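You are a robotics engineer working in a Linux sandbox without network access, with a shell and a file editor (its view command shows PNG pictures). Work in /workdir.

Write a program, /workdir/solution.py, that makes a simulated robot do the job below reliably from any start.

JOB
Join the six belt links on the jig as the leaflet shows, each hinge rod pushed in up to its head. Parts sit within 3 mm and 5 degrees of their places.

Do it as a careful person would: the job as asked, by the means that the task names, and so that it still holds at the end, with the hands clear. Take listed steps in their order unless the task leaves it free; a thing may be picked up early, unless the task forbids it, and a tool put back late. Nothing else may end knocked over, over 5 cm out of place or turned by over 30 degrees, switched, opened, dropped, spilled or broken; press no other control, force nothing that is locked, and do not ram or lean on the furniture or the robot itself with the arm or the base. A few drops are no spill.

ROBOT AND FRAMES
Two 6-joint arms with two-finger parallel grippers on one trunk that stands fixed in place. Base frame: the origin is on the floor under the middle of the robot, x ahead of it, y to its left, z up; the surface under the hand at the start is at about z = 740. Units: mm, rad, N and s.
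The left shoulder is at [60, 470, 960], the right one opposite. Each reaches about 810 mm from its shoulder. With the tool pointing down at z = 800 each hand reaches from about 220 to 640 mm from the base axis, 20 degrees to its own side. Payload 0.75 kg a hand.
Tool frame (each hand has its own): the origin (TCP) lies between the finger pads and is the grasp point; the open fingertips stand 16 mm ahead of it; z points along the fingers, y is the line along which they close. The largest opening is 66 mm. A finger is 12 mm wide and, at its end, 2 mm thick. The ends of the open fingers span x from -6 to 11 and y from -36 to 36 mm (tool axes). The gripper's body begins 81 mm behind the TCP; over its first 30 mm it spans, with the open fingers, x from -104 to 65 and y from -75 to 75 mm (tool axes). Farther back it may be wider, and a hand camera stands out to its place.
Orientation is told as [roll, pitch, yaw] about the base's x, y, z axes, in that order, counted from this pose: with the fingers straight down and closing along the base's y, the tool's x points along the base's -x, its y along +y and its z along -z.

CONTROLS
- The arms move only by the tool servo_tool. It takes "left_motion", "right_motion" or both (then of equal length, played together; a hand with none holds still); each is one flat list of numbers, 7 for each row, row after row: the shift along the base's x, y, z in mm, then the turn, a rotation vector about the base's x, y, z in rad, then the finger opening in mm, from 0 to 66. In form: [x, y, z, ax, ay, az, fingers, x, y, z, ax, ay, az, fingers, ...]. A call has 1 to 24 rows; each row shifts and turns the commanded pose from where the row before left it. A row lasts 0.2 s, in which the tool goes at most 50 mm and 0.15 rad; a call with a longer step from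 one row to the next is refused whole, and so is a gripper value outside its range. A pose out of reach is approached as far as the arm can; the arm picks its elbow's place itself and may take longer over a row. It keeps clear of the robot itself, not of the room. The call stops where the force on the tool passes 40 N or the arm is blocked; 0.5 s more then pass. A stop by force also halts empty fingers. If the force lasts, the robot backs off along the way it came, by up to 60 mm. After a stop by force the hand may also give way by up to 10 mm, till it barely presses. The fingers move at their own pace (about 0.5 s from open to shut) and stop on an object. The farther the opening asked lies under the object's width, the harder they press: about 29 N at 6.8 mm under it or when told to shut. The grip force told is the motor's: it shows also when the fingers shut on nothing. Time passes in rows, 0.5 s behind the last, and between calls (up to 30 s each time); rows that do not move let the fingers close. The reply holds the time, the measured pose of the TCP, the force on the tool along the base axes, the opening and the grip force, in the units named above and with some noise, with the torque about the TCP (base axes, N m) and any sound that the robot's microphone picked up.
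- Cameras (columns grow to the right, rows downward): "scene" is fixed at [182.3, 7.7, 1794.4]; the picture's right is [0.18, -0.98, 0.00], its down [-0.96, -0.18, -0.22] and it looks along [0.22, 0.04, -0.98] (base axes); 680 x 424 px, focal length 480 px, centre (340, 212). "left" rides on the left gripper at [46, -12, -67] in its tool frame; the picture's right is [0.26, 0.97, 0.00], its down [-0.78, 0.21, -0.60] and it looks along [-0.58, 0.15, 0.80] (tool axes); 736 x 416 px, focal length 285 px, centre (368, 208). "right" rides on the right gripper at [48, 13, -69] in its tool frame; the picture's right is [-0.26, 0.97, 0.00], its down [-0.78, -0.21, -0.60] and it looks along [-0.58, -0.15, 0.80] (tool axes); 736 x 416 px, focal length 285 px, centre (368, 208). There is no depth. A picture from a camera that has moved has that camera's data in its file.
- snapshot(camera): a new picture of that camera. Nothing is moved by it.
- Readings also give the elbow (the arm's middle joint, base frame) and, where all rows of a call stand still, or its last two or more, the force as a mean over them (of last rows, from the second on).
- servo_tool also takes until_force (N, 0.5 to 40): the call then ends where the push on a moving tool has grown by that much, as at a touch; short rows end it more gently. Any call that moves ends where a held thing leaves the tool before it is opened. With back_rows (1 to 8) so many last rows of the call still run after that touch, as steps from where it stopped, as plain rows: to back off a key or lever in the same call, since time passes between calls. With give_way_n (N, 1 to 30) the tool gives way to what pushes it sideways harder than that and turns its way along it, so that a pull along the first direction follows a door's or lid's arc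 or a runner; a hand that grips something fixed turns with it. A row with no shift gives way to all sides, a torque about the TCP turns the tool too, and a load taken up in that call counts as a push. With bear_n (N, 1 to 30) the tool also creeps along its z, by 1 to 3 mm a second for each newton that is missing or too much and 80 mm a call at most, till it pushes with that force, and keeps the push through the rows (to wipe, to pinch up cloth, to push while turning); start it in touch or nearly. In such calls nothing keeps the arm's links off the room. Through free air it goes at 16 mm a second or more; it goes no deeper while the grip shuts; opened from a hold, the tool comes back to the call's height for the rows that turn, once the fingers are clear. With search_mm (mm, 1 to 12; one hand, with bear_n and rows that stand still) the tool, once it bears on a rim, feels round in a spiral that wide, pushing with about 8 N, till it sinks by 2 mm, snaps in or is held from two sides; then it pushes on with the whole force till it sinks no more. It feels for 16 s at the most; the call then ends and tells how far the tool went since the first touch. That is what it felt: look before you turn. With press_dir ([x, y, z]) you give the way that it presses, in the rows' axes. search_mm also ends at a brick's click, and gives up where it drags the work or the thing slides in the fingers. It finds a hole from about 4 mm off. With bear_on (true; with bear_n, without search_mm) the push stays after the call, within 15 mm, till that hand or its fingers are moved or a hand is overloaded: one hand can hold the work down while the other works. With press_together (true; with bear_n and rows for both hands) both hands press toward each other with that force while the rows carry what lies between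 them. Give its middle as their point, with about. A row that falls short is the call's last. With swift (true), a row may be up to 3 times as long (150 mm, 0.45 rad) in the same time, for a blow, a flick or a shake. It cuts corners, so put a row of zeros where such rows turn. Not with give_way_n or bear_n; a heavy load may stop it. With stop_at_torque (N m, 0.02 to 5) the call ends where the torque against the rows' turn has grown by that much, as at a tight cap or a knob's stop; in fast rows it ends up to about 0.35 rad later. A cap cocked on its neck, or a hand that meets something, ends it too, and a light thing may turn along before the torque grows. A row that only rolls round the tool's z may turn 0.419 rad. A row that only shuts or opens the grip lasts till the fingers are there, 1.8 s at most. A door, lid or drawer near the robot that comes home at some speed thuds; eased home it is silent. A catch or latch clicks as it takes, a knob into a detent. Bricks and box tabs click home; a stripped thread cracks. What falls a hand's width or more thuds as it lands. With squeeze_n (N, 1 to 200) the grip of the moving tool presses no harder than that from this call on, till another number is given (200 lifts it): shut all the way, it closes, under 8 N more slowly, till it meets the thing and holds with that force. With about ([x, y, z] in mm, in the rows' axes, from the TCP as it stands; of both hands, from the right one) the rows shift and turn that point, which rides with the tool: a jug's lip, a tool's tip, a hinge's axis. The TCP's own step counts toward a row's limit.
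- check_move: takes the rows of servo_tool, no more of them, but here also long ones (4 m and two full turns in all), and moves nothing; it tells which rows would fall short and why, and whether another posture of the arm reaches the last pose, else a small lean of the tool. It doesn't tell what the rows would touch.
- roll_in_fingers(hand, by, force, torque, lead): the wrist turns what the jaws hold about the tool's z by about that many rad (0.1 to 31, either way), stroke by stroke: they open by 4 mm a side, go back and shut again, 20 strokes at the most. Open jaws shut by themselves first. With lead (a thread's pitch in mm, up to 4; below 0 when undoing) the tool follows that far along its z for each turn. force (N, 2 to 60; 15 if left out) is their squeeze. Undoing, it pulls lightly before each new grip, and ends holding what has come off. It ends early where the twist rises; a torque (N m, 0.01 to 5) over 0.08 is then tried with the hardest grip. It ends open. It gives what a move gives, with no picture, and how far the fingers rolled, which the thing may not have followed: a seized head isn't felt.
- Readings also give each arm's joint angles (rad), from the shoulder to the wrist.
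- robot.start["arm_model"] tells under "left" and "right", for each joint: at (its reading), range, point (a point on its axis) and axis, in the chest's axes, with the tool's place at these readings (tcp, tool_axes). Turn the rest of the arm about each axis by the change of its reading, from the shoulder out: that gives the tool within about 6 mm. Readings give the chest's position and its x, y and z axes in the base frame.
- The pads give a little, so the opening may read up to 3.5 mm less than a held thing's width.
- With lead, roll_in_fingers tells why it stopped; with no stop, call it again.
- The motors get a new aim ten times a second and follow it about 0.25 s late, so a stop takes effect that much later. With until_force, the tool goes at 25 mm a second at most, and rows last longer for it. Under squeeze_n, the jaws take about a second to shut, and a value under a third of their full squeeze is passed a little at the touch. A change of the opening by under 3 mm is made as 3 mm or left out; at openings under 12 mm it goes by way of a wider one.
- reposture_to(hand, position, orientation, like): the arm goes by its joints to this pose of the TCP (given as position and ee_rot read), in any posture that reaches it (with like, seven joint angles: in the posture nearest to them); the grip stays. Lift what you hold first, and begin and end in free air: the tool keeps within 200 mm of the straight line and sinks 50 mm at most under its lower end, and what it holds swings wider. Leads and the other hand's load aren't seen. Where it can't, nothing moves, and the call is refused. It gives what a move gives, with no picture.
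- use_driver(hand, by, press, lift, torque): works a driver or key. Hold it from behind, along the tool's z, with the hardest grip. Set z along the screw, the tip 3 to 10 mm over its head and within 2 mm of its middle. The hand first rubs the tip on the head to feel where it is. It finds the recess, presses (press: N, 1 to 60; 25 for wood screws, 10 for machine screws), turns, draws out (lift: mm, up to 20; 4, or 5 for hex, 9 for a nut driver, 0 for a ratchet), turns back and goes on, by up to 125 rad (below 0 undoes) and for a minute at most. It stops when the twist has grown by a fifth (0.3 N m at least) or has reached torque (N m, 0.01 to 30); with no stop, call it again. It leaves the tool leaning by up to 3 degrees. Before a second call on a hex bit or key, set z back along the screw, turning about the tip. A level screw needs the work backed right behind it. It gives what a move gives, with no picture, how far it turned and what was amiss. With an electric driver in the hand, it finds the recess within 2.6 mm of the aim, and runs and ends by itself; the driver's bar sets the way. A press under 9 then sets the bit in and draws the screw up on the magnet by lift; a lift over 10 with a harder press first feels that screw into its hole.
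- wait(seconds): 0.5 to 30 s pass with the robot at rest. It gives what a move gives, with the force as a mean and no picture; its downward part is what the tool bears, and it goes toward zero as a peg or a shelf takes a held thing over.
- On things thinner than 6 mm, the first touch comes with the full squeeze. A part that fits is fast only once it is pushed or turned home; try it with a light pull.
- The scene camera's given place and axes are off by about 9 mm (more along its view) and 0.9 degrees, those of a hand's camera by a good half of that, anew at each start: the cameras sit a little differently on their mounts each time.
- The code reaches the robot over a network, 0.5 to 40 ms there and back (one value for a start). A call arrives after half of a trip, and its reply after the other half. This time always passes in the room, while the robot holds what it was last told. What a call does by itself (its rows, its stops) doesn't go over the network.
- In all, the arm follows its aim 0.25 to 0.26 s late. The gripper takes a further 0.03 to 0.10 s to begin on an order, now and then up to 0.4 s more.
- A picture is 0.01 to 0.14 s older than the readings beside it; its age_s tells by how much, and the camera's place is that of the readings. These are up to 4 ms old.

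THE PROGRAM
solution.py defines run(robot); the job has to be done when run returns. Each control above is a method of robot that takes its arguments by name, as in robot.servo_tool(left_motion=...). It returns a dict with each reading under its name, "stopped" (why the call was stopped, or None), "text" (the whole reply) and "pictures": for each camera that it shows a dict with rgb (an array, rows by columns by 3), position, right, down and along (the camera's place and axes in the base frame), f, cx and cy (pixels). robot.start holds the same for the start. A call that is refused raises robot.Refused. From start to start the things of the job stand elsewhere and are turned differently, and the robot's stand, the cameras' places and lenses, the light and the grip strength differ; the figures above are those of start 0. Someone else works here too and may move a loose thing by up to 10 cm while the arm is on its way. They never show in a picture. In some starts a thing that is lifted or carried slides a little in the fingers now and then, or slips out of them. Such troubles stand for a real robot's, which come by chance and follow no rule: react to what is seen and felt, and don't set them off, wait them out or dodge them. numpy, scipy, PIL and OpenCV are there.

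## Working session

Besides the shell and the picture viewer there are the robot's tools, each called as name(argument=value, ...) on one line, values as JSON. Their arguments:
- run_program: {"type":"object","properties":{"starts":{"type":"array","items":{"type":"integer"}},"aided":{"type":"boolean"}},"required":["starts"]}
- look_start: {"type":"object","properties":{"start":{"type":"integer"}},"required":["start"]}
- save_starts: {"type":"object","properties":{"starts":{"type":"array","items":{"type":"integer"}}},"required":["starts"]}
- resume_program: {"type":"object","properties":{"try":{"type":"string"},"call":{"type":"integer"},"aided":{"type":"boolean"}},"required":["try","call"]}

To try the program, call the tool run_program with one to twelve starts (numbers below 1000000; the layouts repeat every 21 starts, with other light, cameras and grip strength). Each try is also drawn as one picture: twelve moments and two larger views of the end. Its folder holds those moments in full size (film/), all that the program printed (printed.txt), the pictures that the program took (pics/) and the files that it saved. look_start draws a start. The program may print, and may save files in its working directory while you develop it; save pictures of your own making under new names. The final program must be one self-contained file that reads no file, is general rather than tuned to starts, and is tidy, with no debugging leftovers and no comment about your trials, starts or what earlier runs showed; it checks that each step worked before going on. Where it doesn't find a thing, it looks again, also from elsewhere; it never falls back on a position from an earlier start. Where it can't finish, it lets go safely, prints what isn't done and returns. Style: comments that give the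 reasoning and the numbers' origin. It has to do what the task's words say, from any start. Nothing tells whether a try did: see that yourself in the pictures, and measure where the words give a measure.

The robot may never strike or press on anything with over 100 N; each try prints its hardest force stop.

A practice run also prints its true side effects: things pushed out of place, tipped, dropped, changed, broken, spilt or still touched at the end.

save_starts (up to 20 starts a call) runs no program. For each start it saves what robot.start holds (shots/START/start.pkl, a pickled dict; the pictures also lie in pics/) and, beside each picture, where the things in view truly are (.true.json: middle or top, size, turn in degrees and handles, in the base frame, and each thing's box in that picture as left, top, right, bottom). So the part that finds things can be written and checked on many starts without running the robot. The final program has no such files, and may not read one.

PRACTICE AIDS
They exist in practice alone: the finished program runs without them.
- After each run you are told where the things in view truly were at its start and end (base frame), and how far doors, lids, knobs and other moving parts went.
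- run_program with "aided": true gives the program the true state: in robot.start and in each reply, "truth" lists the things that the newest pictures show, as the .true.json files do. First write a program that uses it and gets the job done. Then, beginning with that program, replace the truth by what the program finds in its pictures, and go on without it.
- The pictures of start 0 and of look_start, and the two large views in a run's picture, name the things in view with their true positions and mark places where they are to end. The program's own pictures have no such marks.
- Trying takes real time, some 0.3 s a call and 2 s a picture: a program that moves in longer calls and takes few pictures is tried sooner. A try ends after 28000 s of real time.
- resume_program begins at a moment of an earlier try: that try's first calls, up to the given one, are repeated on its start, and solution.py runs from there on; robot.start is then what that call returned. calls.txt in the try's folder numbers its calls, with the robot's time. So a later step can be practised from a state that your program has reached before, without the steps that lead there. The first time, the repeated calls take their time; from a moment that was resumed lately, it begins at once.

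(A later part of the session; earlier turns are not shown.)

View /workdir/my/a.png

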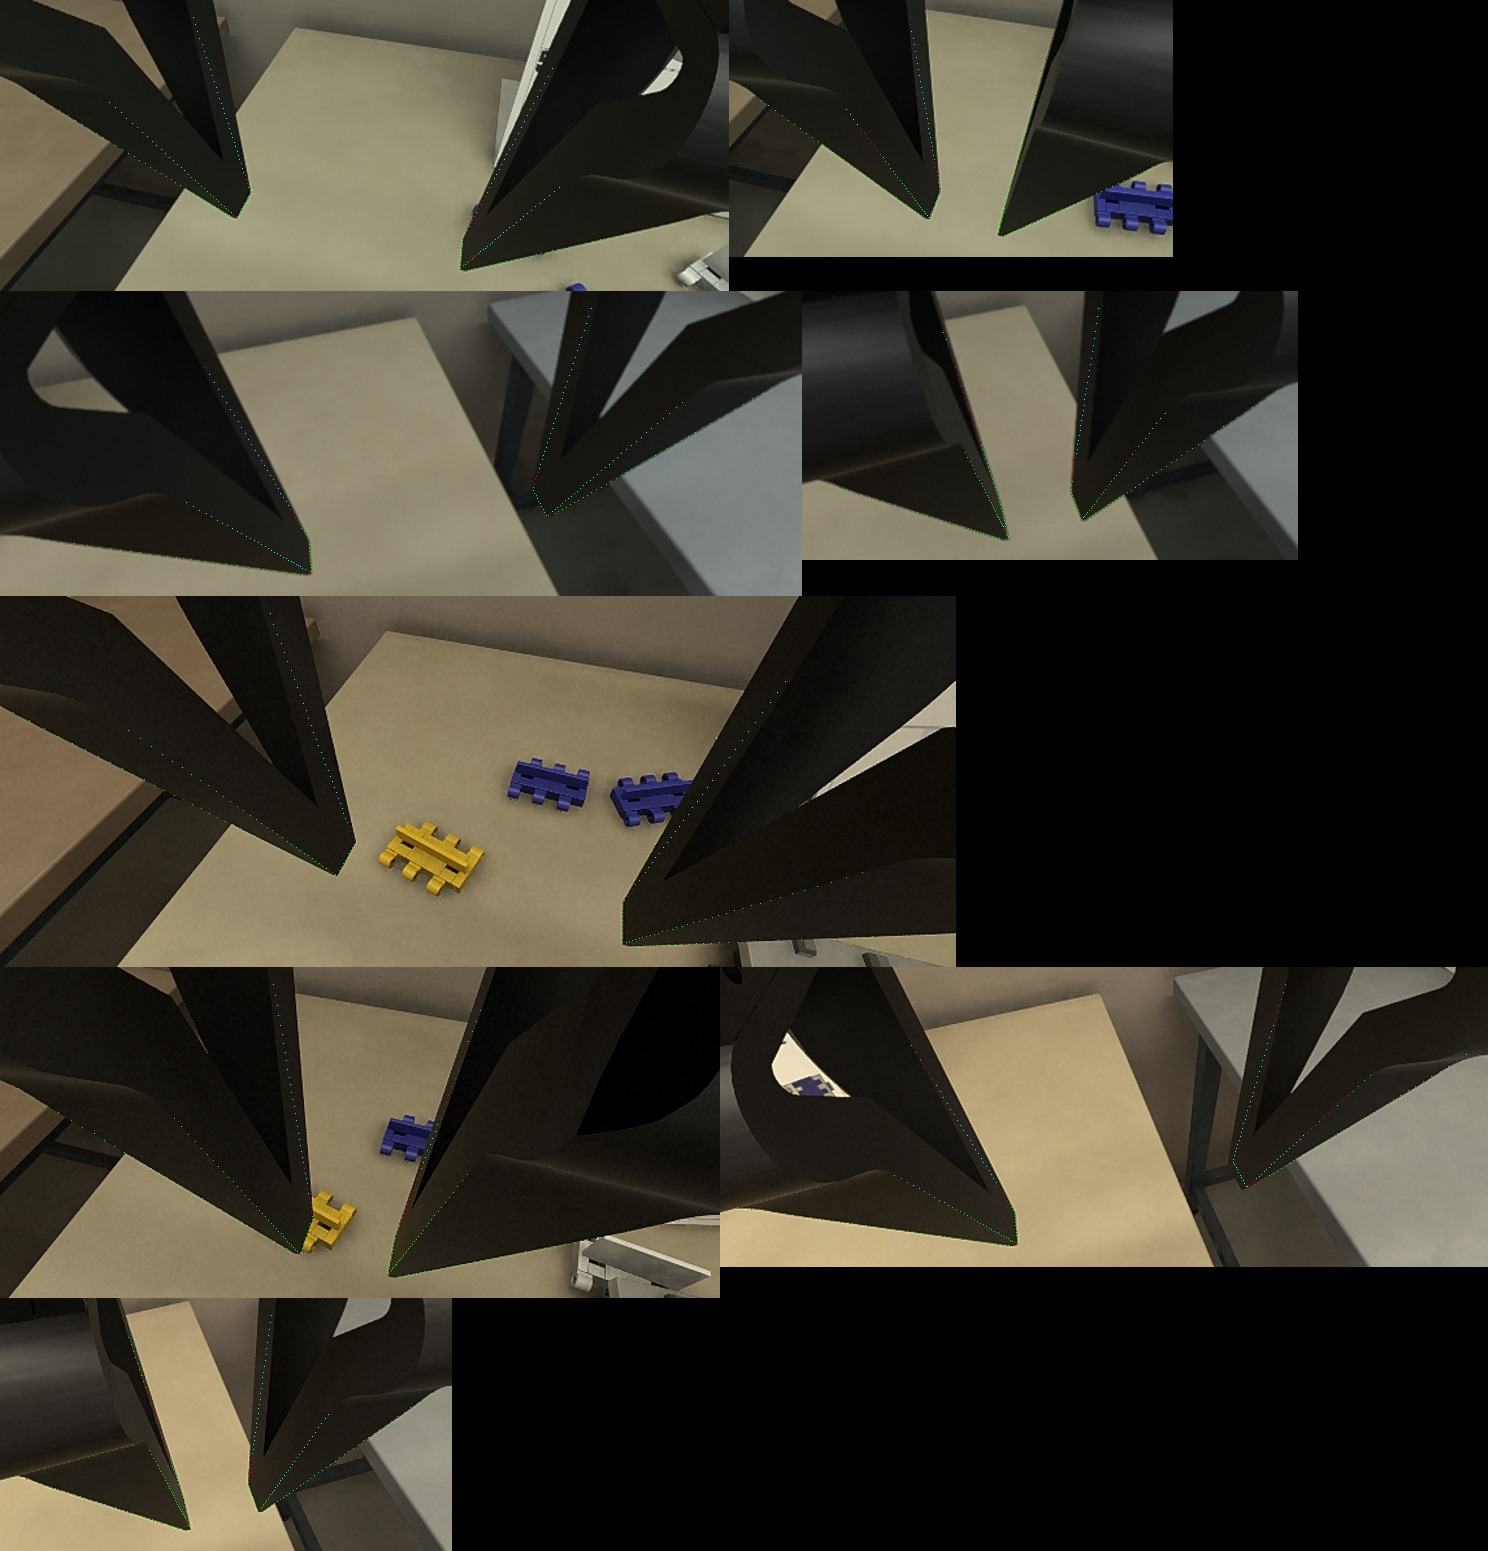

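```bash
cd /workdir; ls; ls src dev runs; cat src/10_base.py src/20_shapes.py
```

```text
crop.py
dev
mont.py
my
ortho.py
pics
runs
shots
solution.py
src
start0
dev:
dbg.py
exp1.py
exp_base.py
kin.py
vis0.py

runs:
002_start1
003_start0
004_start0
005_start0
005_start1
005_start2
005_start3
005_start4
005_start5
005_start6
005_start7
005_start8
005_start9
006_start10
006_start11
006_start12
006_start13
006_start14
006_start15
006_start16
006_start17
006_start18
006_start19
007_start0

src:
10_base.py
20_shapes.py
30_view.py
import itertools

import cv2
import numpy as np
from scipy.spatial import ConvexHull
from scipy.spatial.transform import Rotation

HANDS = ("left", "right")
TABLE = 740.0                   # height of the work surface, from the task


class GiveUp(Exception):
    """The job can't be carried on."""


# ---------------------------------------------------------------- poses

def rot(axis, angle):
    c, s = np.cos(angle), np.sin(angle)
    i, j = {"x": (1, 2), "y": (2, 0), "z": (0, 1)}[axis]
    R = np.eye(3)
    R[i, i], R[i, j], R[j, i], R[j, j] = c, -s, s, c
    return R


def pose(p=(0, 0, 0), R=None):
    T = np.eye(4)
    T[:3, 3] = p
    if R is not None:
        T[:3, :3] = R
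    return T


def inv(T):
    return pose(-T[:3, :3].T @ T[:3, 3], T[:3, :3].T)


def apply(T, points):
    return np.asarray(points, float) @ T[:3, :3].T + T[:3, 3]


def twist(x):
    """The pose of a shift x[:3] and a rotation vector x[3:]."""
    return pose(x[:3], Rotation.from_rotvec(x[3:]).as_matrix())


def step(A, B):
    """Shift and rotation vector, both in the outer frame, that lead from pose A to B."""
    turn = Rotation.from_matrix(B[:3, :3] @ A[:3, :3].T).as_rotvec()
    return np.r_[B[:3, 3] - A[:3, 3], turn]


def offset(A, B):
    """Pose B as a shift and a rotation vector in the axes of A."""
    return step(np.eye(4), inv(A) @ B)


def shifted(T, by):
    return pose(by) @ T


def norm(v):
    return float(np.linalg.norm(v))


def heading(T):
    """Direction of a part's long (y) axis over the table."""
    return np.arctan2(T[1, 1], T[0, 1])


def flat(x, y, z, direction):
    """A level pose whose y axis points in this direction."""
    return pose((x, y, z), rot("z", direction - np.pi / 2))


# ---------------------------------------------------------------- shapes

class Shape:
    """A part as the cameras see it: points on its edges, and solids that hide things."""

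    def __init__(self, colour=None):
        self.colour = colour
        self.edges = np.zeros((0, 4, 3))    # point, tangent, normals of the two faces
        self.rounds = []                    # cones along y, whose outline depends on the view
        self.solids = []                    # (planes, middle, radius)

    def solid(self, corners):
        corners = np.array(corners, float)
        planes = np.unique(ConvexHull(corners).equations.round(6), axis=0)
        middle = corners.mean(0)
        self.solids.append((planes, middle, np.linalg.norm(corners - middle, axis=1).max()))

    def line(self, a, b, n1, n2, gap=2.5):
        a, b = np.array(a, float), np.array(b, float)
        count = max(1, round(norm(b - a) / gap))
        rows = [(a + (b - a) * (k + 0.5) / count, (b - a) / norm(b - a), n1, n2)
                for k in range(count)]
        self.edges = np.concatenate([self.edges, rows])

    def block(self, x, y, low, z0, z1, top=None, foot=True, gap=2.5):
        """An upright block of half sizes low, tapering to the half sizes top."""
        top = top or low
        signs = ((-1, -1), (1, -1), (1, 1), (-1, 1))
        lo = np.array([(x + a * low[0], y + b * low[1], z0) for a, b in signs], float)
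        hi = np.array([(x + a * top[0], y + b * top[1], z1) for a, b in signs], float)
        sides = np.cross(np.roll(lo, -1, 0) - lo, hi - lo)
        for i in range(4):
            self.line(hi[i - 1], hi[i], sides[i - 1], (0, 0, 1), gap)
            self.line(lo[i], hi[i], sides[i - 1], sides[i], gap)
            if foot:
                self.line(lo[i - 1], lo[i], sides[i - 1], (0, 0, -1), gap)
        self.solid(np.r_[lo, hi])

    def ring(self, x, y, z, radius, face, bore=False):
        """A circle round the y direction on an end face that looks along face * y."""
        rows = []
        for a in (np.arange(14) + 0.5) * 2 * np.pi / 14:
            out, end = np.array([np.cos(a), 0, np.sin(a)]), (0, face, 0)
            rows.append(((x, y, z) + radius * out, (-out[2], 0, out[0]), end, end if bore else out))
        self.edges = np.concatenate([self.edges, rows])

    def cone(self, x, z, y0, y1, r0, r1):
        self.rounds.append((x, z, y0, y1, r0, r1))
        self.solid([(x + r * np.cos(a), y, z + r * np.sin(a))
                    for y, r in ((y0, r0), (y1, r1)) for a in np.arange(10) * np.pi / 5])

    def outline(self, eye):
        """Points and tangents of the edges that face an eye (given in the part's frame)."""
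        facing = (np.einsum("nkj,nj->nk", self.edges[:, 2:], eye - self.edges[:, 0]) > 0).any(1)
        points, tangents = [self.edges[facing, 0]], [self.edges[facing, 1]]
        for x, z, y0, y1, r0, r1 in self.rounds:
            slope = (r1 - r0) / (y1 - y0)
            cosine = (r0 + slope * (eye[1] - y0)) / max(np.hypot(eye[0] - x, eye[2] - z), 1e-6)
            if abs(cosine) >= 1:
                continue
            y = np.arange(y0 + 1, y1, 2.0)
            r = r0 + slope * (y - y0)
            for side in (-1, 1):
                a = np.arctan2(eye[2] - z, eye[0] - x) + side * np.arccos(cosine)
                points.append(np.c_[x + r * np.cos(a), y, z + r * np.sin(a)])
                tangents.append(np.tile((slope * np.cos(a), 1, slope * np.sin(a)), (len(y), 1)))
        return np.concatenate(points), np.concatenate(tangents)

    def hides(self, eye, points):
        """Which points lie behind this part for the eye (all in the part's frame)."""
        hidden = np.zeros(len(points), bool)
        rays = points - eye
        units = rays / np.linalg.norm(rays, axis=1)[:, None]
        for planes, middle, radius in self.solids:
            to = middle - eye
            near = np.flatnonzero(~hidden & (to @ to - (units @ to) ** 2 < radius ** 2))
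            if len(near):
                # The solid is taken 0.2 mm small, so that it doesn't hide its own edges.
                rate = rays[near] @ planes[:, :3].T
                cut = -(planes[:, :3] @ eye + planes[:, 3] + 0.2) / np.where(rate == 0, 1e-9, rate)
                enters = np.where(rate < 0, cut, 0).max(1)
                hidden[near] = enters < np.minimum(np.where(rate >= 0, cut, 1).min(1), 1)
        return hidden


# All sizes of parts were measured by fitting these shapes to close pictures of them.
# Links and jig: x runs along the belt, y along the hinges away from the robot, z up.
PITCH = 50.0                    # from hinge to hinge
HINGE_Z = 7.0                   # hinge axis over a link's underside
BODY_Z = 14.0                   # a link's body; its rib stands on it
HALF_WIDTH = 42.0               # from a link's middle to its end faces
RIB_TOP = {"blue": 29.0, "yellow": 29.0, "white": 50.0}
JIG_Z = TABLE + 50.0            # top of the jig's plate
TOOTH_Z = 9.0
HEAD, HEAD_RADIUS, SHAFT = 18.0, 5.5, 83.0
ROD_Z = TABLE + 29.0            # axis of a rod that lies in the rest
# The leaflet, from left to right: its steps 2 to 4 set these down, step 5 adds the rods.
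BELT = ("blue", "white", "blue", "yellow", "white", "blue")


def link_shape(colour):
    """Three knuckles a side, staggered so that the link is the same after half a turn."""
    s = Shape(colour)
    s.block(0, 0, (16.9, HALF_WIDTH), 0, BODY_Z)
    s.block(0, 0, (2.2, 40), BODY_Z, RIB_TOP[colour])
    for side, y in itertools.product((-1, 1), (-35.4, -7.1, 21.2)):
        x, y = side * PITCH / 2, side * y
        s.cone(x, HINGE_Z, y - 6.1, y + 6.1, 7.1, 7.1)
        s.solid(list(itertools.product((side * 16, x), (y - 6.1, y + 6.1), (0.7, 13.3))))
        for face in (-1, 1):
            s.ring(x, y + 6.1 * face, HINGE_Z, 7.1, face)
            s.ring(x, y + 6.1 * face, HINGE_Z, 3.9, face, bore=True)
            s.line((side * 17, y + 6.1 * face, 13.3), (side * 22, y + 6.1 * face, 13.3),
                   (0, 0, 1), (0, face, 0))
    return s


def jig_shape():
    """A plate on two legs, with a pair of tapered teeth for each link."""
    s = Shape()
    s.block(0, 0, (164, 39), -11.8, 0, gap=3)
    for k, y in itertools.product(range(6), (-26, 26)):
        s.block((k - 2.5) * PITCH, y, (5.6, 6.6), 0, 5, gap=4)
        s.block((k - 2.5) * PITCH, y, (5.6, 6.6), 5, TOOTH_Z, (3.6, 4.6), foot=False, gap=4)
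    for x in (-140, 140):
        s.solid(list(itertools.product((x - 12, x + 12), (-20, 20), (-50, -12))))
    return s


def rod_shape():
    """Its origin is at the head's shoulder, and y runs to the point."""
    s = Shape("orange")
    s.cone(0, 0, -HEAD + 0.4, 0, 5.4, 5.4)
    s.cone(0, 0, 0, SHAFT - 6.5, 2.75, 2.75)
    s.cone(0, 0, SHAFT - 6.5, SHAFT, 2.75, 1.1)
    s.ring(0, -HEAD + 0.4, 0, 5.3, -1)
    s.ring(0, 0, 0, 5.3, 1)
    s.ring(0, SHAFT, 0, 1.1, 1)
    return s


# A finger in the tool frame, with y counted outward from half the opening: a wedge, and the
# round root behind it. Triangulated from the hand cameras' pictures at two openings.
FINGER_TIP = np.array([2.5, 0.0, 16.0])
FINGER_WEDGE = np.array([(7.3, 0, 16), (-2.4, 0, 16), (7.3, 2, 16), (-2.4, 2, 16),
                         (16.5, 5.2, -35), (16.5, 25, -35), (-13, 5.2, -35), (-13, 25, -35)])
FINGER_ROOT = np.array([(x, y, z) for x, z in ((16, -35), (23, -43), (24, -52), (18, -59),
                                               (8, -81), (-22, -81), (-13, -35))
                        for y in (-0.11 * (z - 16), 28)])


def finger_shape(side, grow=0.0):
    """The finger on this side of the tool's y; grow widens it as a thing that hides others."""
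    s = Shape()
    for corners in (FINGER_WEDGE, FINGER_ROOT):
        spread = [c + grow * np.array(d) for c in corners
                  for d in itertools.product((-1, 1), repeat=3)]
        s.solid(np.array(spread) * (1, side, 1))
    w = FINGER_WEDGE * (1, side, 1)
    front, back, inner, outer = (1, 0, 0.18), (-1, 0, 0.2), (0, -side, -0.1), (0, side, 0.45)
    s.line(w[0], w[1], inner, inner, 1.0)
    s.line(w[1], w[6], inner, back, 1.5)
    s.line(w[0], w[4], inner, front, 1.5)
    s.line(w[2], w[5], outer, front, 1.5)
    return s


LINKS = {colour: link_shape(colour) for colour in RIB_TOP}
JIG, ROD = jig_shape(), rod_shape()
FINGERS = {side: finger_shape(side) for side in (-1, 1)}
FINGER_SHADES = {side: finger_shape(side, grow=1.2) for side in (-1, 1)}


def fingers(tool, width, shapes=FINGER_SHADES):
    return [(shapes[side], tool @ pose((0, side * width / 2, 0))) for side in (-1, 1)]
```

```bash
cd /workdir; cat src/30_view.py dev/dbg.py dev/kin.py dev/exp_base.py
```

```text
# ---------------------------------------------------------------- pictures

class View:
    """A picture, the place of its camera, and what is known to stand in the way."""

    def __init__(self, picture, camera=None, screens=()):
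        self.rgb = picture["rgb"].astype(np.float32)
        self.f = picture["f"]
        self.centre = np.array([picture["cx"], picture["cy"]]) - 0.5    # pixel middles
        self.size = np.array(self.rgb.shape[1::-1])
        self.camera = told_camera(picture) if camera is None else camera
        self.screens = list(screens)
        self.smooth = cv2.GaussianBlur(self.rgb, (0, 0), 0.6)
        # Most of a picture is even, so the median slope is the grain; an edge has to top it.
        slope = np.linalg.norm(self.smooth[:, 2:] - self.smooth[:, :-2], axis=2)
        self.faint = max(3.0, 1.2 * float(np.median(slope)))
        self.cache = {}

    def project(self, points):
        """Pixels and depths of points in the world."""
        local = apply(inv(self.camera), points)
        depth = local[..., 2]
        return self.centre + self.f * local[..., :2] / np.maximum(depth, 1)[..., None], depth

    def ground(self, pixel, z):
        """Where the ray of a pixel meets the height z."""
        ray = self.camera[:3, :3] @ np.r_[(np.asarray(pixel) - self.centre) / self.f, 1]
        return self.camera[:3, 3] + ray * (z - self.camera[2, 3]) / ray[2]

    def inside(self, points, border=3):
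        uv, depth = self.project(points)
        return (depth > 15) & ((uv > border) & (uv < self.size - 1 - border)).all(-1)

    def clear(self, points, others=()):
        """Which points are in the picture with nothing in front of them."""
        seen = self.inside(points)
        for shape, T in self.screens + list(others):
            back = inv(T)
            seen[seen] = ~shape.hides(apply(back, self.camera[:3, 3]), apply(back, points[seen]))
        return seen

    def outline(self, parts):
        """The edge points of these (shape, pose) pairs that show, and their tangents."""
        points, tangents = [], []
        for shape, T in parts:
            p, t = shape.outline(apply(inv(T), self.camera[:3, 3]))
            points.append(apply(T, p))
            tangents.append(t @ T[:3, :3].T)
        points, tangents = np.concatenate(points), np.concatenate(tangents)
        seen = self.clear(points, parts)
        return points[seen], tangents[seen]

    def normals(self, points, tangents):
        along = self.project(points + 0.1 * tangents)[0] - self.project(points)[0]
        along /= np.linalg.norm(along, axis=1)[:, None] + 1e-9
        return np.c_[-along[:, 1], along[:, 0]]

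    def paint(self, colour):
        """From 0 to 1, how much each pixel looks like this colour of plastic."""
        if colour not in self.cache:
            r, g, b = np.log(cv2.GaussianBlur(self.rgb, (0, 0), 0.8) + 8).transpose(2, 0, 1)
            lit = np.maximum(r, np.maximum(g, b)) > np.log(36)
            # Colour ratios are taken against the table's, which fills most of any picture, so
            # that the camera's colour cast drops out.
            bright = g > np.percentile(g, 55)
            red, blue = r - g - np.median((r - g)[bright]), b - g - np.median((b - g)[bright])
            if colour == "blue":
                level = (blue - 0.45) / 0.2
            elif colour == "yellow":
                level = np.minimum((-blue - 0.45) / 0.3, (0.36 - red) / 0.08)
            elif colour == "orange":
                level = (red - 0.36) / 0.12
            else:
                level = np.minimum((blue - 0.06) / 0.08, (0.42 - blue) / 0.1)
                level = np.minimum(level, (g - np.median(g[bright]) + 0.45) / 0.2)
            self.cache[colour] = (np.clip(level, 0, 1) * lit).astype(np.float32)
        return self.cache[colour]

    def lure(self, blur, colour):
        """For each of 8 directions, how much of an edge (and of the colour) is near a pixel."""
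        if "edges" not in self.cache:
            gx, gy = (cv2.Sobel(self.smooth, -1, *d) / 4 for d in ((1, 0), (0, 1)))
            xx, xy, yy = (gx * gx).sum(2), (gx * gy).sum(2), (gy * gy).sum(2)
            power = np.sqrt(xx + yy)
            level = power ** 2 / (power ** 2 + (3 * self.faint) ** 2)
            double = np.arctan2(2 * xy, xx - yy)
            maps = np.array([level * np.maximum(np.cos(double - k * np.pi / 4), 0) ** 3
                             for k in range(8)], np.float32)
            self.cache["edges"] = maps - 0.5 * maps.mean(0)     # clutter is no edge
        if (blur, colour) not in self.cache:
            # Blurring thins a line out; the gain gives it back its height.
            maps = np.array([cv2.GaussianBlur(m, (0, 0), blur) for m in self.cache["edges"]])
            maps = np.tanh(maps * (0.6 + 0.6 * blur))
            if colour:
                maps += 0.5 * cv2.GaussianBlur(self.paint(colour), (0, 0), blur)
            self.cache[blur, colour] = maps
        return self.cache[blur, colour]

    def nearest_edges(self, uv, normals, reach):
        """Distance along each normal to the likeliest edge, and that edge's strength."""
        s = np.arange(-reach - 1, reach + 1.01, 0.5)
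        profile = 0
        for k in (-1, 0, 1):
            start = uv + k * normals[:, ::-1] * (1, -1)
            at = (start[:, None] + s[:, None] * normals[:, None]).astype(np.float32)
            profile = profile + cv2.remap(self.smooth, at[..., 0], at[..., 1], cv2.INTER_LINEAR,
                                          borderMode=cv2.BORDER_REPLICATE) / 3
        slope, s = np.linalg.norm(profile[:, 2:] - profile[:, :-2], axis=2), s[1:-1]
        middle = slope[:, 1:-1]
        peaks = (middle >= slope[:, 2:]) & (middle > slope[:, :-2])
        merit = peaks * np.sqrt(middle) * np.exp(-0.5 * (s[1:-1] / (0.6 * reach)) ** 2)
        rows, best = np.arange(len(uv)), merit.argmax(1) + 1
        a, b, c = (slope[rows, best + k] for k in (-1, 0, 1))
        found = merit.max(1) > 0
        fine = np.where(found, 0.25 * (a - c) / np.minimum(a - 2 * b + c, -1e-6), 0)
        return s[best] + fine, b * found


def told_camera(picture):
    axes = np.array([picture["right"], picture["down"], picture["along"]], float).T
    return pose(picture["position"], Rotation.from_matrix(axes).as_matrix())


class Fit:
    """Moves a rigid group of parts till its edges lie on those of one or more pictures.

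    The group is expected where parts puts it, give or take sigma (mm and rad, along and
    about the axes of the pose pivot). Afterwards move is the motion found, score the share of
    its edge points that met an edge, count their number, and spread the remaining doubt.
    """

    def __init__(self, views, parts, pivot, sigma, search=0):
        self.views, self.parts, self.pivot = views, parts, pivot
        self.sigma = np.array(sigma, float)
        self.move, self.score, self.count = np.eye(4), 0.0, 0
        self.spread = np.diag(self.sigma ** 2)
        seen = self.outlines(np.zeros(6))
        if sum(len(p) for p, _ in seen) < 12:
            return
        starts = [np.zeros(6)] + (self.search(seen[0], search) if search else [])
        tried = [self.refine(x, seen, (6, 4, 3, 2) if k == 0 else (3, 3, 2))
                 for k, x in enumerate(starts)]
        x = max(tried, key=lambda t: t[1] - 0.004 * norm(t[0] / self.sigma) ** 2)[0]
        seen = self.outlines(x)
        self.count = sum(len(p) for p, _ in seen)
        if self.count >= 12:
            x, self.score, self.spread = self.refine(x, seen, (2, 2, 1.5))
            self.move = self.motion(x)

    def motion(self, x):
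        return self.pivot @ twist(x) @ inv(self.pivot)

    def outlines(self, x):
        """What shows of the group when moved by x, given in its expected place."""
        M = self.motion(x)
        seen = [view.outline([(s, M @ T) for s, T in self.parts]) for view in self.views]
        return [(apply(inv(M), p), t @ M[:3, :3]) for p, t in seen]

    def slopes(self, view, points, x):
        """Pixels of the points, and how they change with each element of x."""
        uv = view.project(apply(self.motion(x), points))[0]
        steps = np.diag([1e-2] * 3 + [1e-4] * 3)
        return uv, np.stack([(view.project(apply(self.motion(x + d), points))[0] - uv) / d.sum()
                             for d in steps], axis=2)

    def refine(self, x, seen, reaches):
        prior = np.diag(self.sigma ** -2.0)
        for reach in reaches:
            rows, gaps, strengths = [], [], []
            M = self.motion(x)
            for view, (points, tangents) in zip(self.views, seen):
                if len(points):
                    uv, J = self.slopes(view, points, x)
                    normals = view.normals(apply(M, points), tangents @ M[:3, :3].T)
                    gap, strength = view.nearest_edges(uv, normals, reach)
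                    rows.append(np.einsum("ni,nij->nj", normals, J))
                    gaps.append(gap)
                    strengths.append(strength / view.faint)
            J, gap, strength = map(np.concatenate, (rows, gaps, strengths))
            trust = np.clip((strength - 0.5) / 3, 0, 1)
            dx = np.zeros(6)
            for _ in range(5):      # least squares that give way to outliers
                weight = trust / (1 + ((gap - J @ dx) / (0.25 * reach)) ** 2)
                normal = (J.T * weight) @ J + prior
                dx = np.linalg.solve(normal, (J.T * weight) @ gap - prior @ x)
            x = x + dx
        met = np.clip(strength / 2, 0, 1) * np.exp(-0.5 * ((gap - J @ dx) / 0.6) ** 2)
        return x, float(met.mean()), np.linalg.inv(normal)

    def search(self, seen, rounds):
        """Starts for refine: random poses, bred on ever sharper maps of the first picture."""
        view, rng = self.views[0], np.random.default_rng(0)
        if len(seen[0]) < 12:
            return []
        some = rng.permutation(len(seen[0]))[:220]
        points, tangents = seen[0][some], seen[1][some]
        normals = view.normals(points, tangents)
        turn = np.round(np.arctan2(normals[:, 1], normals[:, 0]) * 8 / np.pi).astype(int) % 8
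        J = np.einsum("ni,nij->nj", normals, self.slopes(view, points, np.zeros(6))[1])
        local = apply(inv(self.pivot), points).astype(np.float32)
        to_camera = inv(view.camera) @ self.pivot
        colours = {shape.colour for shape, _ in self.parts}
        colour = colours.pop() if len(colours) == 1 else None

        def merit(X, blur):
            R = to_camera[:3, :3] @ Rotation.from_rotvec(X[:, 3:]).as_matrix()
            c = R.astype(np.float32) @ local.T
            c += apply(to_camera, X[:, :3]).astype(np.float32)[:, :, None]
            scale = np.float32(view.f) / np.maximum(c[:, 2], 1)
            u, v = ((c[:, k] * scale + np.float32(view.centre[k] + 0.5)).astype(np.int32)
                    for k in (0, 1))
            within = (u >= 0) & (u < view.size[0]) & (v >= 0) & (v < view.size[1])
            hits = view.lure(blur, colour)[turn, v * within, u * within]
            return (np.where(within, hits, 0.15).mean(1)
                    - 0.004 * ((X / self.sigma) ** 2).sum(1))

        starts = []
        for _ in range(rounds):
            X = rng.normal(size=(2000, 6)) * self.sigma
            for blur in (5.0, 5.0, 2.5, 2.5, 2.5, 1.2, 1.2):
                best = X[np.argsort(-merit(X, blur))[:50]]
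                # Offspring differ by about the blur in the picture, whichever way they move.
                spread = np.linalg.inv(J.T @ J / len(J) * 4 / blur ** 2
                                       + np.diag(4 / self.sigma ** 2))
                noise = rng.normal(size=(750, 6)) @ np.linalg.cholesky(spread).T
                X = np.r_[best, np.repeat(best, 15, 0) + noise]
            starts.append(X[np.argmax(merit(X, 1.2))])
        return starts


import sys,glob,pickle,time
import numpy as np
np.set_printoptions(precision=2,suppress=True,linewidth=220)
def lib():
    g={}
    src=''.join(open(f).read() for f in sorted(glob.glob('/workdir/src/*.py')))
    open('/tmp/lib_all.py','w').write(src)
    exec(compile(src,'/tmp/lib_all.py','exec'),g); return g
globals().update({k:v for k,v in lib().items() if not k.startswith('__')})
from PIL import Image,ImageDraw
def overlay(view,parts,s=2,pad=15,full=False,text='',flip=True):
    P,T=view.outline(parts); uv=view.project(P)[0]
    if len(P)==0: full=True
    a=np.zeros(2,int) if full else np.maximum(uv.min(0)-pad,0).astype(int); b=view.size if full else np.minimum(uv.max(0)+pad,view.size).astype(int)
    im=Image.fromarray(view.rgb[a[1]:b[1],a[0]:b[0]].astype('u1')); im=im.resize((int(im.width*s),int(im.height*s)),Image.BICUBIC); d=ImageDraw.Draw(im)
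    if len(P):
        gap,st=view.nearest_edges(uv,view.normals(P,T),2)
        for p,e,w in zip((uv-a+.5)*s,gap,st): d.rectangle([p[0]-(s>1.5),p[1]-(s>1.5),p[0],p[1]],fill='cyan' if w<view.faint else 'lime' if abs(e)<.8 else 'red')
    if flip: im=im.rotate(180)
    ImageDraw.Draw(im).text((2,2),text,fill='magenta'); return im
def sheet(ims,out='/workdir/my/a.png',maxw=1600):
    W=Image.new('RGB',(maxw,6000));x=y=hh=mx=0
    for im in ims:
        if x+im.width>maxw and x: x=0;y+=hh;hh=0
        W.paste(im,(x,y));x+=im.width;hh=max(hh,im.height);mx=max(mx,x)
    W.crop((0,0,mx,y+hh)).save(out)
R0=np.diag([-1.,1,-1])
def readpose(r,h): return pose(r[h+'_position'],Rotation.from_euler('xyz',r[h+'_ee_rot']).as_matrix()@R0)
def survey(i): return pickle.load(open(glob.glob(f'/workdir/runs/00[56]_start{i}/log.pkl')[0],'rb'))
import numpy as np
from scipy.spatial.transform import Rotation as Rot
R0=np.diag([-1.,1,-1])
def rpy(r): return Rot.from_euler('xyz',r).as_matrix()@R0
def Rz(a): c,s=np.cos(a),np.sin(a); return np.array([[c,-s,0],[s,c,0],[0,0,1.]])
def Ry(a): c,s=np.cos(a),np.sin(a); return np.array([[c,0,s],[0,1.,0],[-s,0,c]])
def Rx(a): c,s=np.cos(a),np.sin(a); return np.array([[1.,0,0],[0,c,-s],[0,s,c]])
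L1,L2,L3,A1=np.hypot(300,60),300.,199.7,np.arctan2(60,300)
SH={'left':np.array([60,470,960.]),'right':np.array([60,-470,960.])}
def canon(h,q):
    s=-1 if h=='left' else 1
    return np.array([s*q[0],q[1],q[3],s*q[4],q[5],s*q[6]])
def T_(R,p):
    T=np.eye(4);T[:3,:3]=R;T[:3,3]=p;return T
def fk(h,t):
    Ra=Rz(t[0]); e=SH[h]+Ra@Ry(t[1]+A1)@[0,0,L1]; Rf=Ra@Ry(t[1]+t[2]); w=e+Rf@[0,0,L2]
    R=Rf@Rz(t[3])@Ry(t[4])@Rz(t[5])
    return T_(R,w+R@[0,0,L3])
def ik(h,T):
    R=T[:3,:3]; w=T[:3,3]-R[:,2]*L3-SH[h]
    phi=np.arctan2(w[1],w[0]); r=np.hypot(w[0],w[1]); D=np.linalg.norm(w)
    c=(D*D-L1*L1-L2*L2)/(2*L1*L2)
    b=np.arccos(np.clip(c,-1,1))
    a=np.arctan2(r,w[2])-np.arctan2(L2*np.sin(b),L1+L2*np.cos(b))
    q2=a-A1; q4=b+A1
    M=(Rz(phi)@Ry(q2+q4)).T@R
    return np.array([phi,q2,q4,np.arctan2(M[1,2],M[0,2]),np.arccos(np.clip(M[2,2],-1,1)),np.arctan2(M[2,1],-M[2,0])])
def read(r,h): return T_(rpy(r[h+'_ee_rot']),r[h+'_position'])
def cam(p): return T_(np.array([p['right'],p['down'],p['along']]).T,p['position'])
def err(A,B): return np.r_[A[:3,3]-B[:3,3],Rot.from_matrix(A[:3,:3]@B[:3,:3].T).as_rotvec()]
import pickle
class X:
    def __init__(s,robot):
        s.robot=robot; s.log=[robot.start]; s.r=robot.start
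        s.cmd={h:T_(R0,robot.start[h+'_position']) for h in SH}
    def path(s,h,Ts,w=66,snap=(),tag='',**kw):
        rows=[]
        for T in Ts:
            e=err(T,s.cmd[h]); n=int(max(np.linalg.norm(e[:3])/45,np.linalg.norm(e[3:])/0.14))+1
            rows+=[[*(e/n),w]]*n; s.cmd[h]=T
        while rows:
            r=s.robot.servo_tool(**{h+'_motion':[float(x) for x in np.ravel(rows[:24])]},**kw); rows=rows[24:]
            if r['stopped'] or 'reach' in r['text']: print(tag,r['text'])
        if snap:
            r=s.robot.wait(seconds=0.5)
        for c in snap:
            q=s.robot.snapshot(camera=c); r['pictures'].update(q['pictures']); r['truth']=q.get('truth')
        r['cmd']=dict(s.cmd); r['tag']=tag; s.r=r; s.log.append(r)
        return r
    def go(s,h,p,e,**kw): return s.path(h,[T_(rpy(e),p)],**kw)
    def save(s): pickle.dump(s.log,open('log.pkl','wb'))
```

```bash
cd /workdir; cat mont.py crop.py; ls runs/004_start0 runs/004_start0/pics runs/007_start0 | head -80; cat dev/exp1.py; cat start0/pics/000_scene.json; cat shots/0/pics/000_scene.true.json 2>/dev/null | head -c 2500; ls shots/0 shots/0/pics
```

```text
import sys
from PIL import Image, ImageDraw
def mont(files,out,cols=2,rot=False,scale=1):
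    ims=[Image.open(f).convert('RGB') for f in files]
    w=max(i.width for i in ims);h=max(i.height for i in ims)
    w=int(w*scale);h=int(h*scale)
    rows=(len(ims)+cols-1)//cols
    W=Image.new('RGB',(w*cols,h*rows))
    for j,im in enumerate(ims):
        if rot: im=im.rotate(180)
        im=im.resize((int(im.width*scale),int(im.height*scale)),Image.LANCZOS)
        ImageDraw.Draw(im).text((3,3),files[j].split('/')[-1],fill=(255,0,255))
        W.paste(im,((j%cols)*w,(j//cols)*h))
    W.save(out)
if __name__=='__main__':
    a=sys.argv[1:]
    mont(a[4:],a[0],int(a[1]),a[2]=='r',float(a[3]))
import sys
from PIL import Image
# crop.py out scale  file x0 y0 x1 y1 ...   (hand pictures are turned by 180 degrees first)
a=sys.argv[1:]
out=a[0]; s=float(a[1]); a=a[2:]
ims=[]
while a:
    f=a[0]; b=[int(x) for x in a[1:5]]; a=a[5:]
    im=Image.open(f).convert('RGB')
    if 'scene' not in f: im=im.rotate(180)
    im=im.crop(b); ims.append(im.resize((int(im.width*s),int(im.height*s)),Image.BICUBIC))
W=Image.new('RGB',(1600,3000)); x=y=hh=mx=0
for im in ims:
    if x+im.width>1600: x=0;y+=hh;hh=0
    W.paste(im,(x,y)); x+=im.width; hh=max(hh,im.height); mx=max(mx,x)
W.crop((0,0,mx,y+hh)).save(out)
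runs/004_start0:
calls.txt
film
film.png
log.pkl
pics
printed.txt
solution.py

runs/004_start0/pics:
000_left.json
000_left.png
000_right.json
000_right.png
000_scene.json
000_scene.png
005_left.json
005_left.png
007_left.json
007_left.png
009_left.json
009_left.png
011_left.json
011_left.png
014_left.json
014_left.png
016_left.json
016_left.png
018_left.json
018_left.png
021_left.json
021_left.png
023_left.json
023_left.png
025_left.json
025_left.png
028_left.json
028_left.png
030_left.json
030_left.png
033_left.json
033_left.png
035_left.json
035_left.png
039_right.json
039_right.png
041_right.json
041_right.png
044_right.json
044_right.png
046_right.json
046_right.png
048_scene.json
048_scene.png

runs/007_start0:
calls.txt
film
film.png
log.pkl
pics
printed.txt
solution.py
def run(robot):
    x=X(robot); L='left'; R='right'
    x.go(R,[330,-330,1000],[0,0,0])
    x.go(L,[450,100,860],[0,-0.5,0],snap=[L],tag='base')
    q0=ik(L,x.cmd[L])
    for j in range(6):
        amp=[0.03,0.03,0.03,0.04,0.04,0.06][j]
        seq=list(range(1,9))+list(range(7,-9,-1))+list(range(-7,1))
        for k,a in enumerate(seq):
            q=q0.copy(); q[j]+=amp*a/8
            x.path(L,[fk(L,q)],tag=f'h{j}',snap=[L] if k in (7,11,15,23,27,31) else ())
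    # geometry
    x.go(L,[420,180,830],[0,-0.8,0],snap=[L],tag='g')
    x.go(L,[430,200,805],[0,-0.8,0],snap=[L],tag='g')
    x.go(L,[460,250,830],[0,-0.6,-0.9],snap=[L],tag='g')
    x.go(L,[430,200,860],[0,-0.5,0],tag='g')
    x.go(L,[370,400,860],[0,-0.5,0.8],tag='g')
    x.go(L,[418,445,820],[0,-0.7,1.76],snap=[L],tag='g')
    x.go(L,[340,300,860],[0,-0.5,-0.8],tag='g')
    x.go(L,[340,250,800],[0,-0.7,-1.8],snap=[L],tag='g')
    x.go(L,[345,270,780],[0,-0.7,-1.8],snap=[L],tag='g')
    x.go(L,[345,270,900],[0,-0.7,-1.8],tag='g')
    # the other gripper
    x.go(L,[330,110,1000],[0,-0.9,-1.57],tag='o')
    x.go(R,[330,-120,960],[0,0,0],snap=[L,'scene'],tag='o')
    x.go(R,[330,-120,960],[0,0,1.57],snap=[L],tag='o')
    x.go(R,[330,-120,960],[0,0,1.57],w=0,snap=[L,R],tag='o')
    x.go(R,[330,-120,960],[0,0,-1.57],w=0,snap=[L],tag='o')
    x.go(R,[330,-120,960],[0,0,0],w=0,snap=[L],tag='o')
    x.go(R,[330,-120,900],[0,0,0],w=10,snap=[L,R],tag='o')
    x.go(R,[420,-200,820],[0,-0.6,-1.8],snap=[R],tag='r')
    x.go(R,[400,-200,810],[0,-0.3,-1.8],snap=[R],tag='r')
    x.go(R,[400,-200,900],[0,-0.3,-1.8],tag='r')
    x.save()
{"position": [182.3, 7.7, 1794.4], "right": [0.1801, -0.9837, 0.0], "down": [-0.9593, -0.1756, -0.221], "along": [0.2174, 0.0398, -0.9753], "f": 480.1, "cx": 340.0, "cy": 212.0, "age_s": 0.099}{"time_s": 0.0, "things": [{"name": "blue belt link", "centre": [590.0, 338.0, 754.0], "size": [64.0, 84.0, 29.0], "yaw": -174.0, "tilt": 0, "foot_top_z": [740.0, 769.0], "box": [218, 97, 257, 125]}, {"name": "white flight link", "centre": [424.0, 423.0, 765.0], "size": [64.0, 84.0, 50.0], "yaw": 11.0, "tilt": 0, "foot_top_z": [740.0, 790.0], "box": [159, 158, 203, 186]}, {"name": "blue belt link", "centre": [384.0, 58.0, 754.0], "size": [64.0, 84.0, 29.0], "yaw":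 -138.0, "tilt": 0, "foot_top_z": [740.0, 769.0], "box": [320, 198, 360, 241]}, {"name": "yellow marker link", "centre": [331.0, 224.0, 754.0], "size": [64.0, 84.0, 29.0], "yaw": -14.0, "tilt": 0, "foot_top_z": [740.0, 769.0], "box": [238, 210, 284, 247]}, {"name": "white flight link", "centre": [559.0, 129.0, 765.0], "size": [64.0, 84.0, 50.0], "yaw": -48.0, "tilt": 0, "foot_top_z": [740.0, 790.0], "box": [305, 117, 345, 153]}, {"name": "blue belt link", "centre": [486.0, 294.0, 754.0], "size": [64.0, 84.0, 29.0], "yaw": -145.0, "tilt": 0, "foot_top_z": [740.0, 769.0], "box": [225, 137, 260, 159]}, {"name": "hinge rod", "centre": [415.0, -193.0, 769.0], "size": [11.0, 11.0, 101.0], "yaw": -103.0, "tilt": 90, "foot_top_z": [762.0, 775.0], "box": [447, 204, 467, 247]}, {"name": "hinge rod", "centre": [406.0, -232.0, 769.0], "size": [11.0, 11.0, 101.0], "yaw": -103.0, "tilt": 90, "foot_top_z": [762.0, 775.0], "box": [465, 215, 483, 255]}, {"name": "hinge rod", "centre": [396.0, -271.0, 769.0], "size": [11.0, 11.0, 101.0], "yaw": -103.0, "tilt": 90, "foot_top_z": [762.0, 775.0], "box": [482, 218, 502, 262]}, {"name": "hinge rod", "centre": [387.0, -310.0, 769.0], "size": [11.0, 11.0, 101.0], "yaw": -103.0, "tilt": 90, "foot_top_z": [762.0, 775.0], "box": [500, 226, 519, 270]}, {"name": "hinge rod", "centre": [378.0, -349.0, 769.0], "size": [11.0, 11.0, 101.0], "yaw": -103.0, "tilt": 90, "foot_top_z": [762.0, 775.0], "box": [518, 233, 537, 278]}, {"name": "notched rod rest", "centre": [406.0, -273.0, 755.0], "size": [200.0, 80.0, 31.0], "yaw": -103.0, "tilt": 0, "foot_top_z": [740.0, 771.0], "box": [441, 203, 544, 273]}]}shots/0:
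pics
start.pkl

shots/0/pics:
000_left.json
000_left.png
000_left.true.json
000_right.json
000_right.png
000_right.true.json
000_scene.json
000_scene.png
000_scene.true.json
```

View /workdir/start0/pics/000_scene.png

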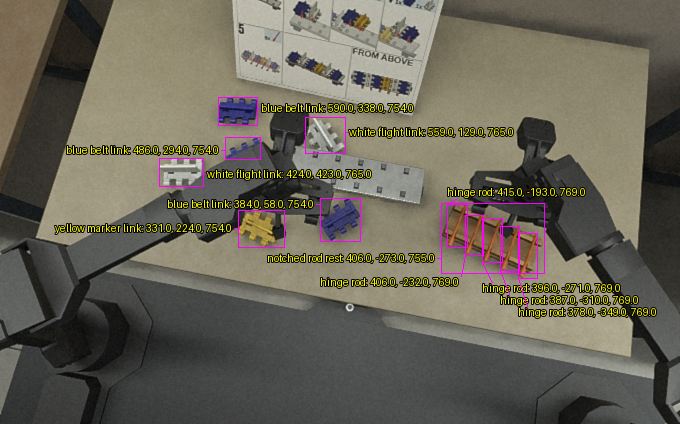

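```bash
cd /workdir; python -c "
import pickle
L=pickle.load(open('runs/007_start0/log.pkl','rb'))
for i,r in enumerate(L):
    if r.get('pictures') and not r.get('tag','').startswith('h'): print(i,r.get('tag'),list(r['pictures']),r['left_position'],r['left_ee_rot'],r['right_position'],r['right_ee_rot'],r['right_width'])
"; ls runs/007_start0/pics/*.png | tail -22; python mont.py my/a.png 3 r 0.72 $(ls runs/007_start0/pics/*left.png | tail -12)
```

```text
0 None ['scene', 'right', 'left'] [327.7, 132.9, 1053.3] [0.012, 0.009, -0.004] [398.7, -214.4, 1004.1] [-0.011, 0.012, 0.003] 66.0
2 base ['left'] [446.7, 101.0, 860.8] [0.016, -0.489, -0.009] [329.6, -329.7, 1000.4] [-0.011, 0.017, 0.002] 66.0
195 g ['left'] [417.1, 182.7, 825.6] [0.028, -0.782, -0.024] [328.5, -330.4, 1002.1] [-0.005, 0.011, 0.004] 66.0
196 g ['left'] [427.0, 199.1, 810.6] [0.002, -0.8, -0.005] [328.5, -330.4, 1002.1] [-0.005, 0.011, 0.004] 66.0
197 g ['left'] [443.9, 231.3, 815.7] [0.036, -0.653, -0.571] [328.5, -330.4, 1002.1] [-0.005, 0.011, 0.004] 66.0
200 g ['left'] [432.7, 474.1, 786.4] [0.206, -0.836, 1.077] [328.5, -330.4, 1002.1] [-0.005, 0.011, 0.004] 66.0
202 g ['left'] [383.9, 379.7, 808.1] [0.157, -0.674, -0.495] [328.5, -330.4, 1002.1] [-0.005, 0.011, 0.004] 66.0
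203 g ['left'] [386.8, 383.2, 806.7] [0.175, -0.684, -0.503] [328.5, -330.4, 1002.1] [-0.005, 0.011, 0.004] 66.0
206 o ['left', 'scene'] [369.1, 225.5, 975.1] [-0.066, -0.716, -0.117] [328.3, -121.7, 959.7] [-0.012, 0.01, 0.007] 66.0
207 o ['left'] [369.2, 225.3, 975.9] [-0.068, -0.717, -0.117] [328.1, -121.3, 959.8] [0.014, 0.014, 1.574] 66.0
208 o ['left', 'right'] [369.3, 225.1, 976.1] [-0.068, -0.717, -0.115] [328.3, -121.0, 959.8] [0.014, 0.012, 1.575] 0.0
209 o ['left'] [369.9, 224.6, 976.3] [-0.068, -0.717, -0.115] [329.6, -121.0, 960.1] [-0.009, -0.015, -1.558] 0.0
210 o ['left'] [370.0, 224.4, 976.4] [-0.068, -0.717, -0.115] [329.5, -120.4, 960.2] [-0.014, 0.011, 0.005] 0.0
211 o ['left', 'right'] [370.0, 224.4, 976.4] [-0.068, -0.717, -0.115] [330.7, -118.9, 905.4] [-0.002, 0.0, 0.005] 10.0
212 r ['right'] [370.0, 224.3, 976.4] [-0.068, -0.717, -0.115] [416.7, -202.0, 821.7] [-0.018, -0.614, -1.777] 66.0
213 r ['right'] [370.0, 224.2, 976.4] [-0.068, -0.717, -0.115] [395.8, -202.5, 803.4] [-0.017, -0.337, -1.785] 66.0
runs/007_start0/pics/267_left.png
runs/007_start0/pics/273_left.png
runs/007_start0/pics/284_left.png
runs/007_start0/pics/291_left.png
runs/007_start0/pics/297_left.png
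runs/007_start0/pics/300_left.png
runs/007_start0/pics/303_left.png
runs/007_start0/pics/307_left.png
runs/007_start0/pics/312_left.png
runs/007_start0/pics/317_left.png
runs/007_start0/pics/320_left.png
runs/007_start0/pics/325_left.png
runs/007_start0/pics/326_scene.png
runs/007_start0/pics/329_left.png
runs/007_start0/pics/332_left.png
runs/007_start0/pics/333_right.png
runs/007_start0/pics/337_left.png
runs/007_start0/pics/340_left.png
runs/007_start0/pics/343_left.png
runs/007_start0/pics/344_right.png
runs/007_start0/pics/347_right.png
runs/007_start0/pics/351_right.png
```

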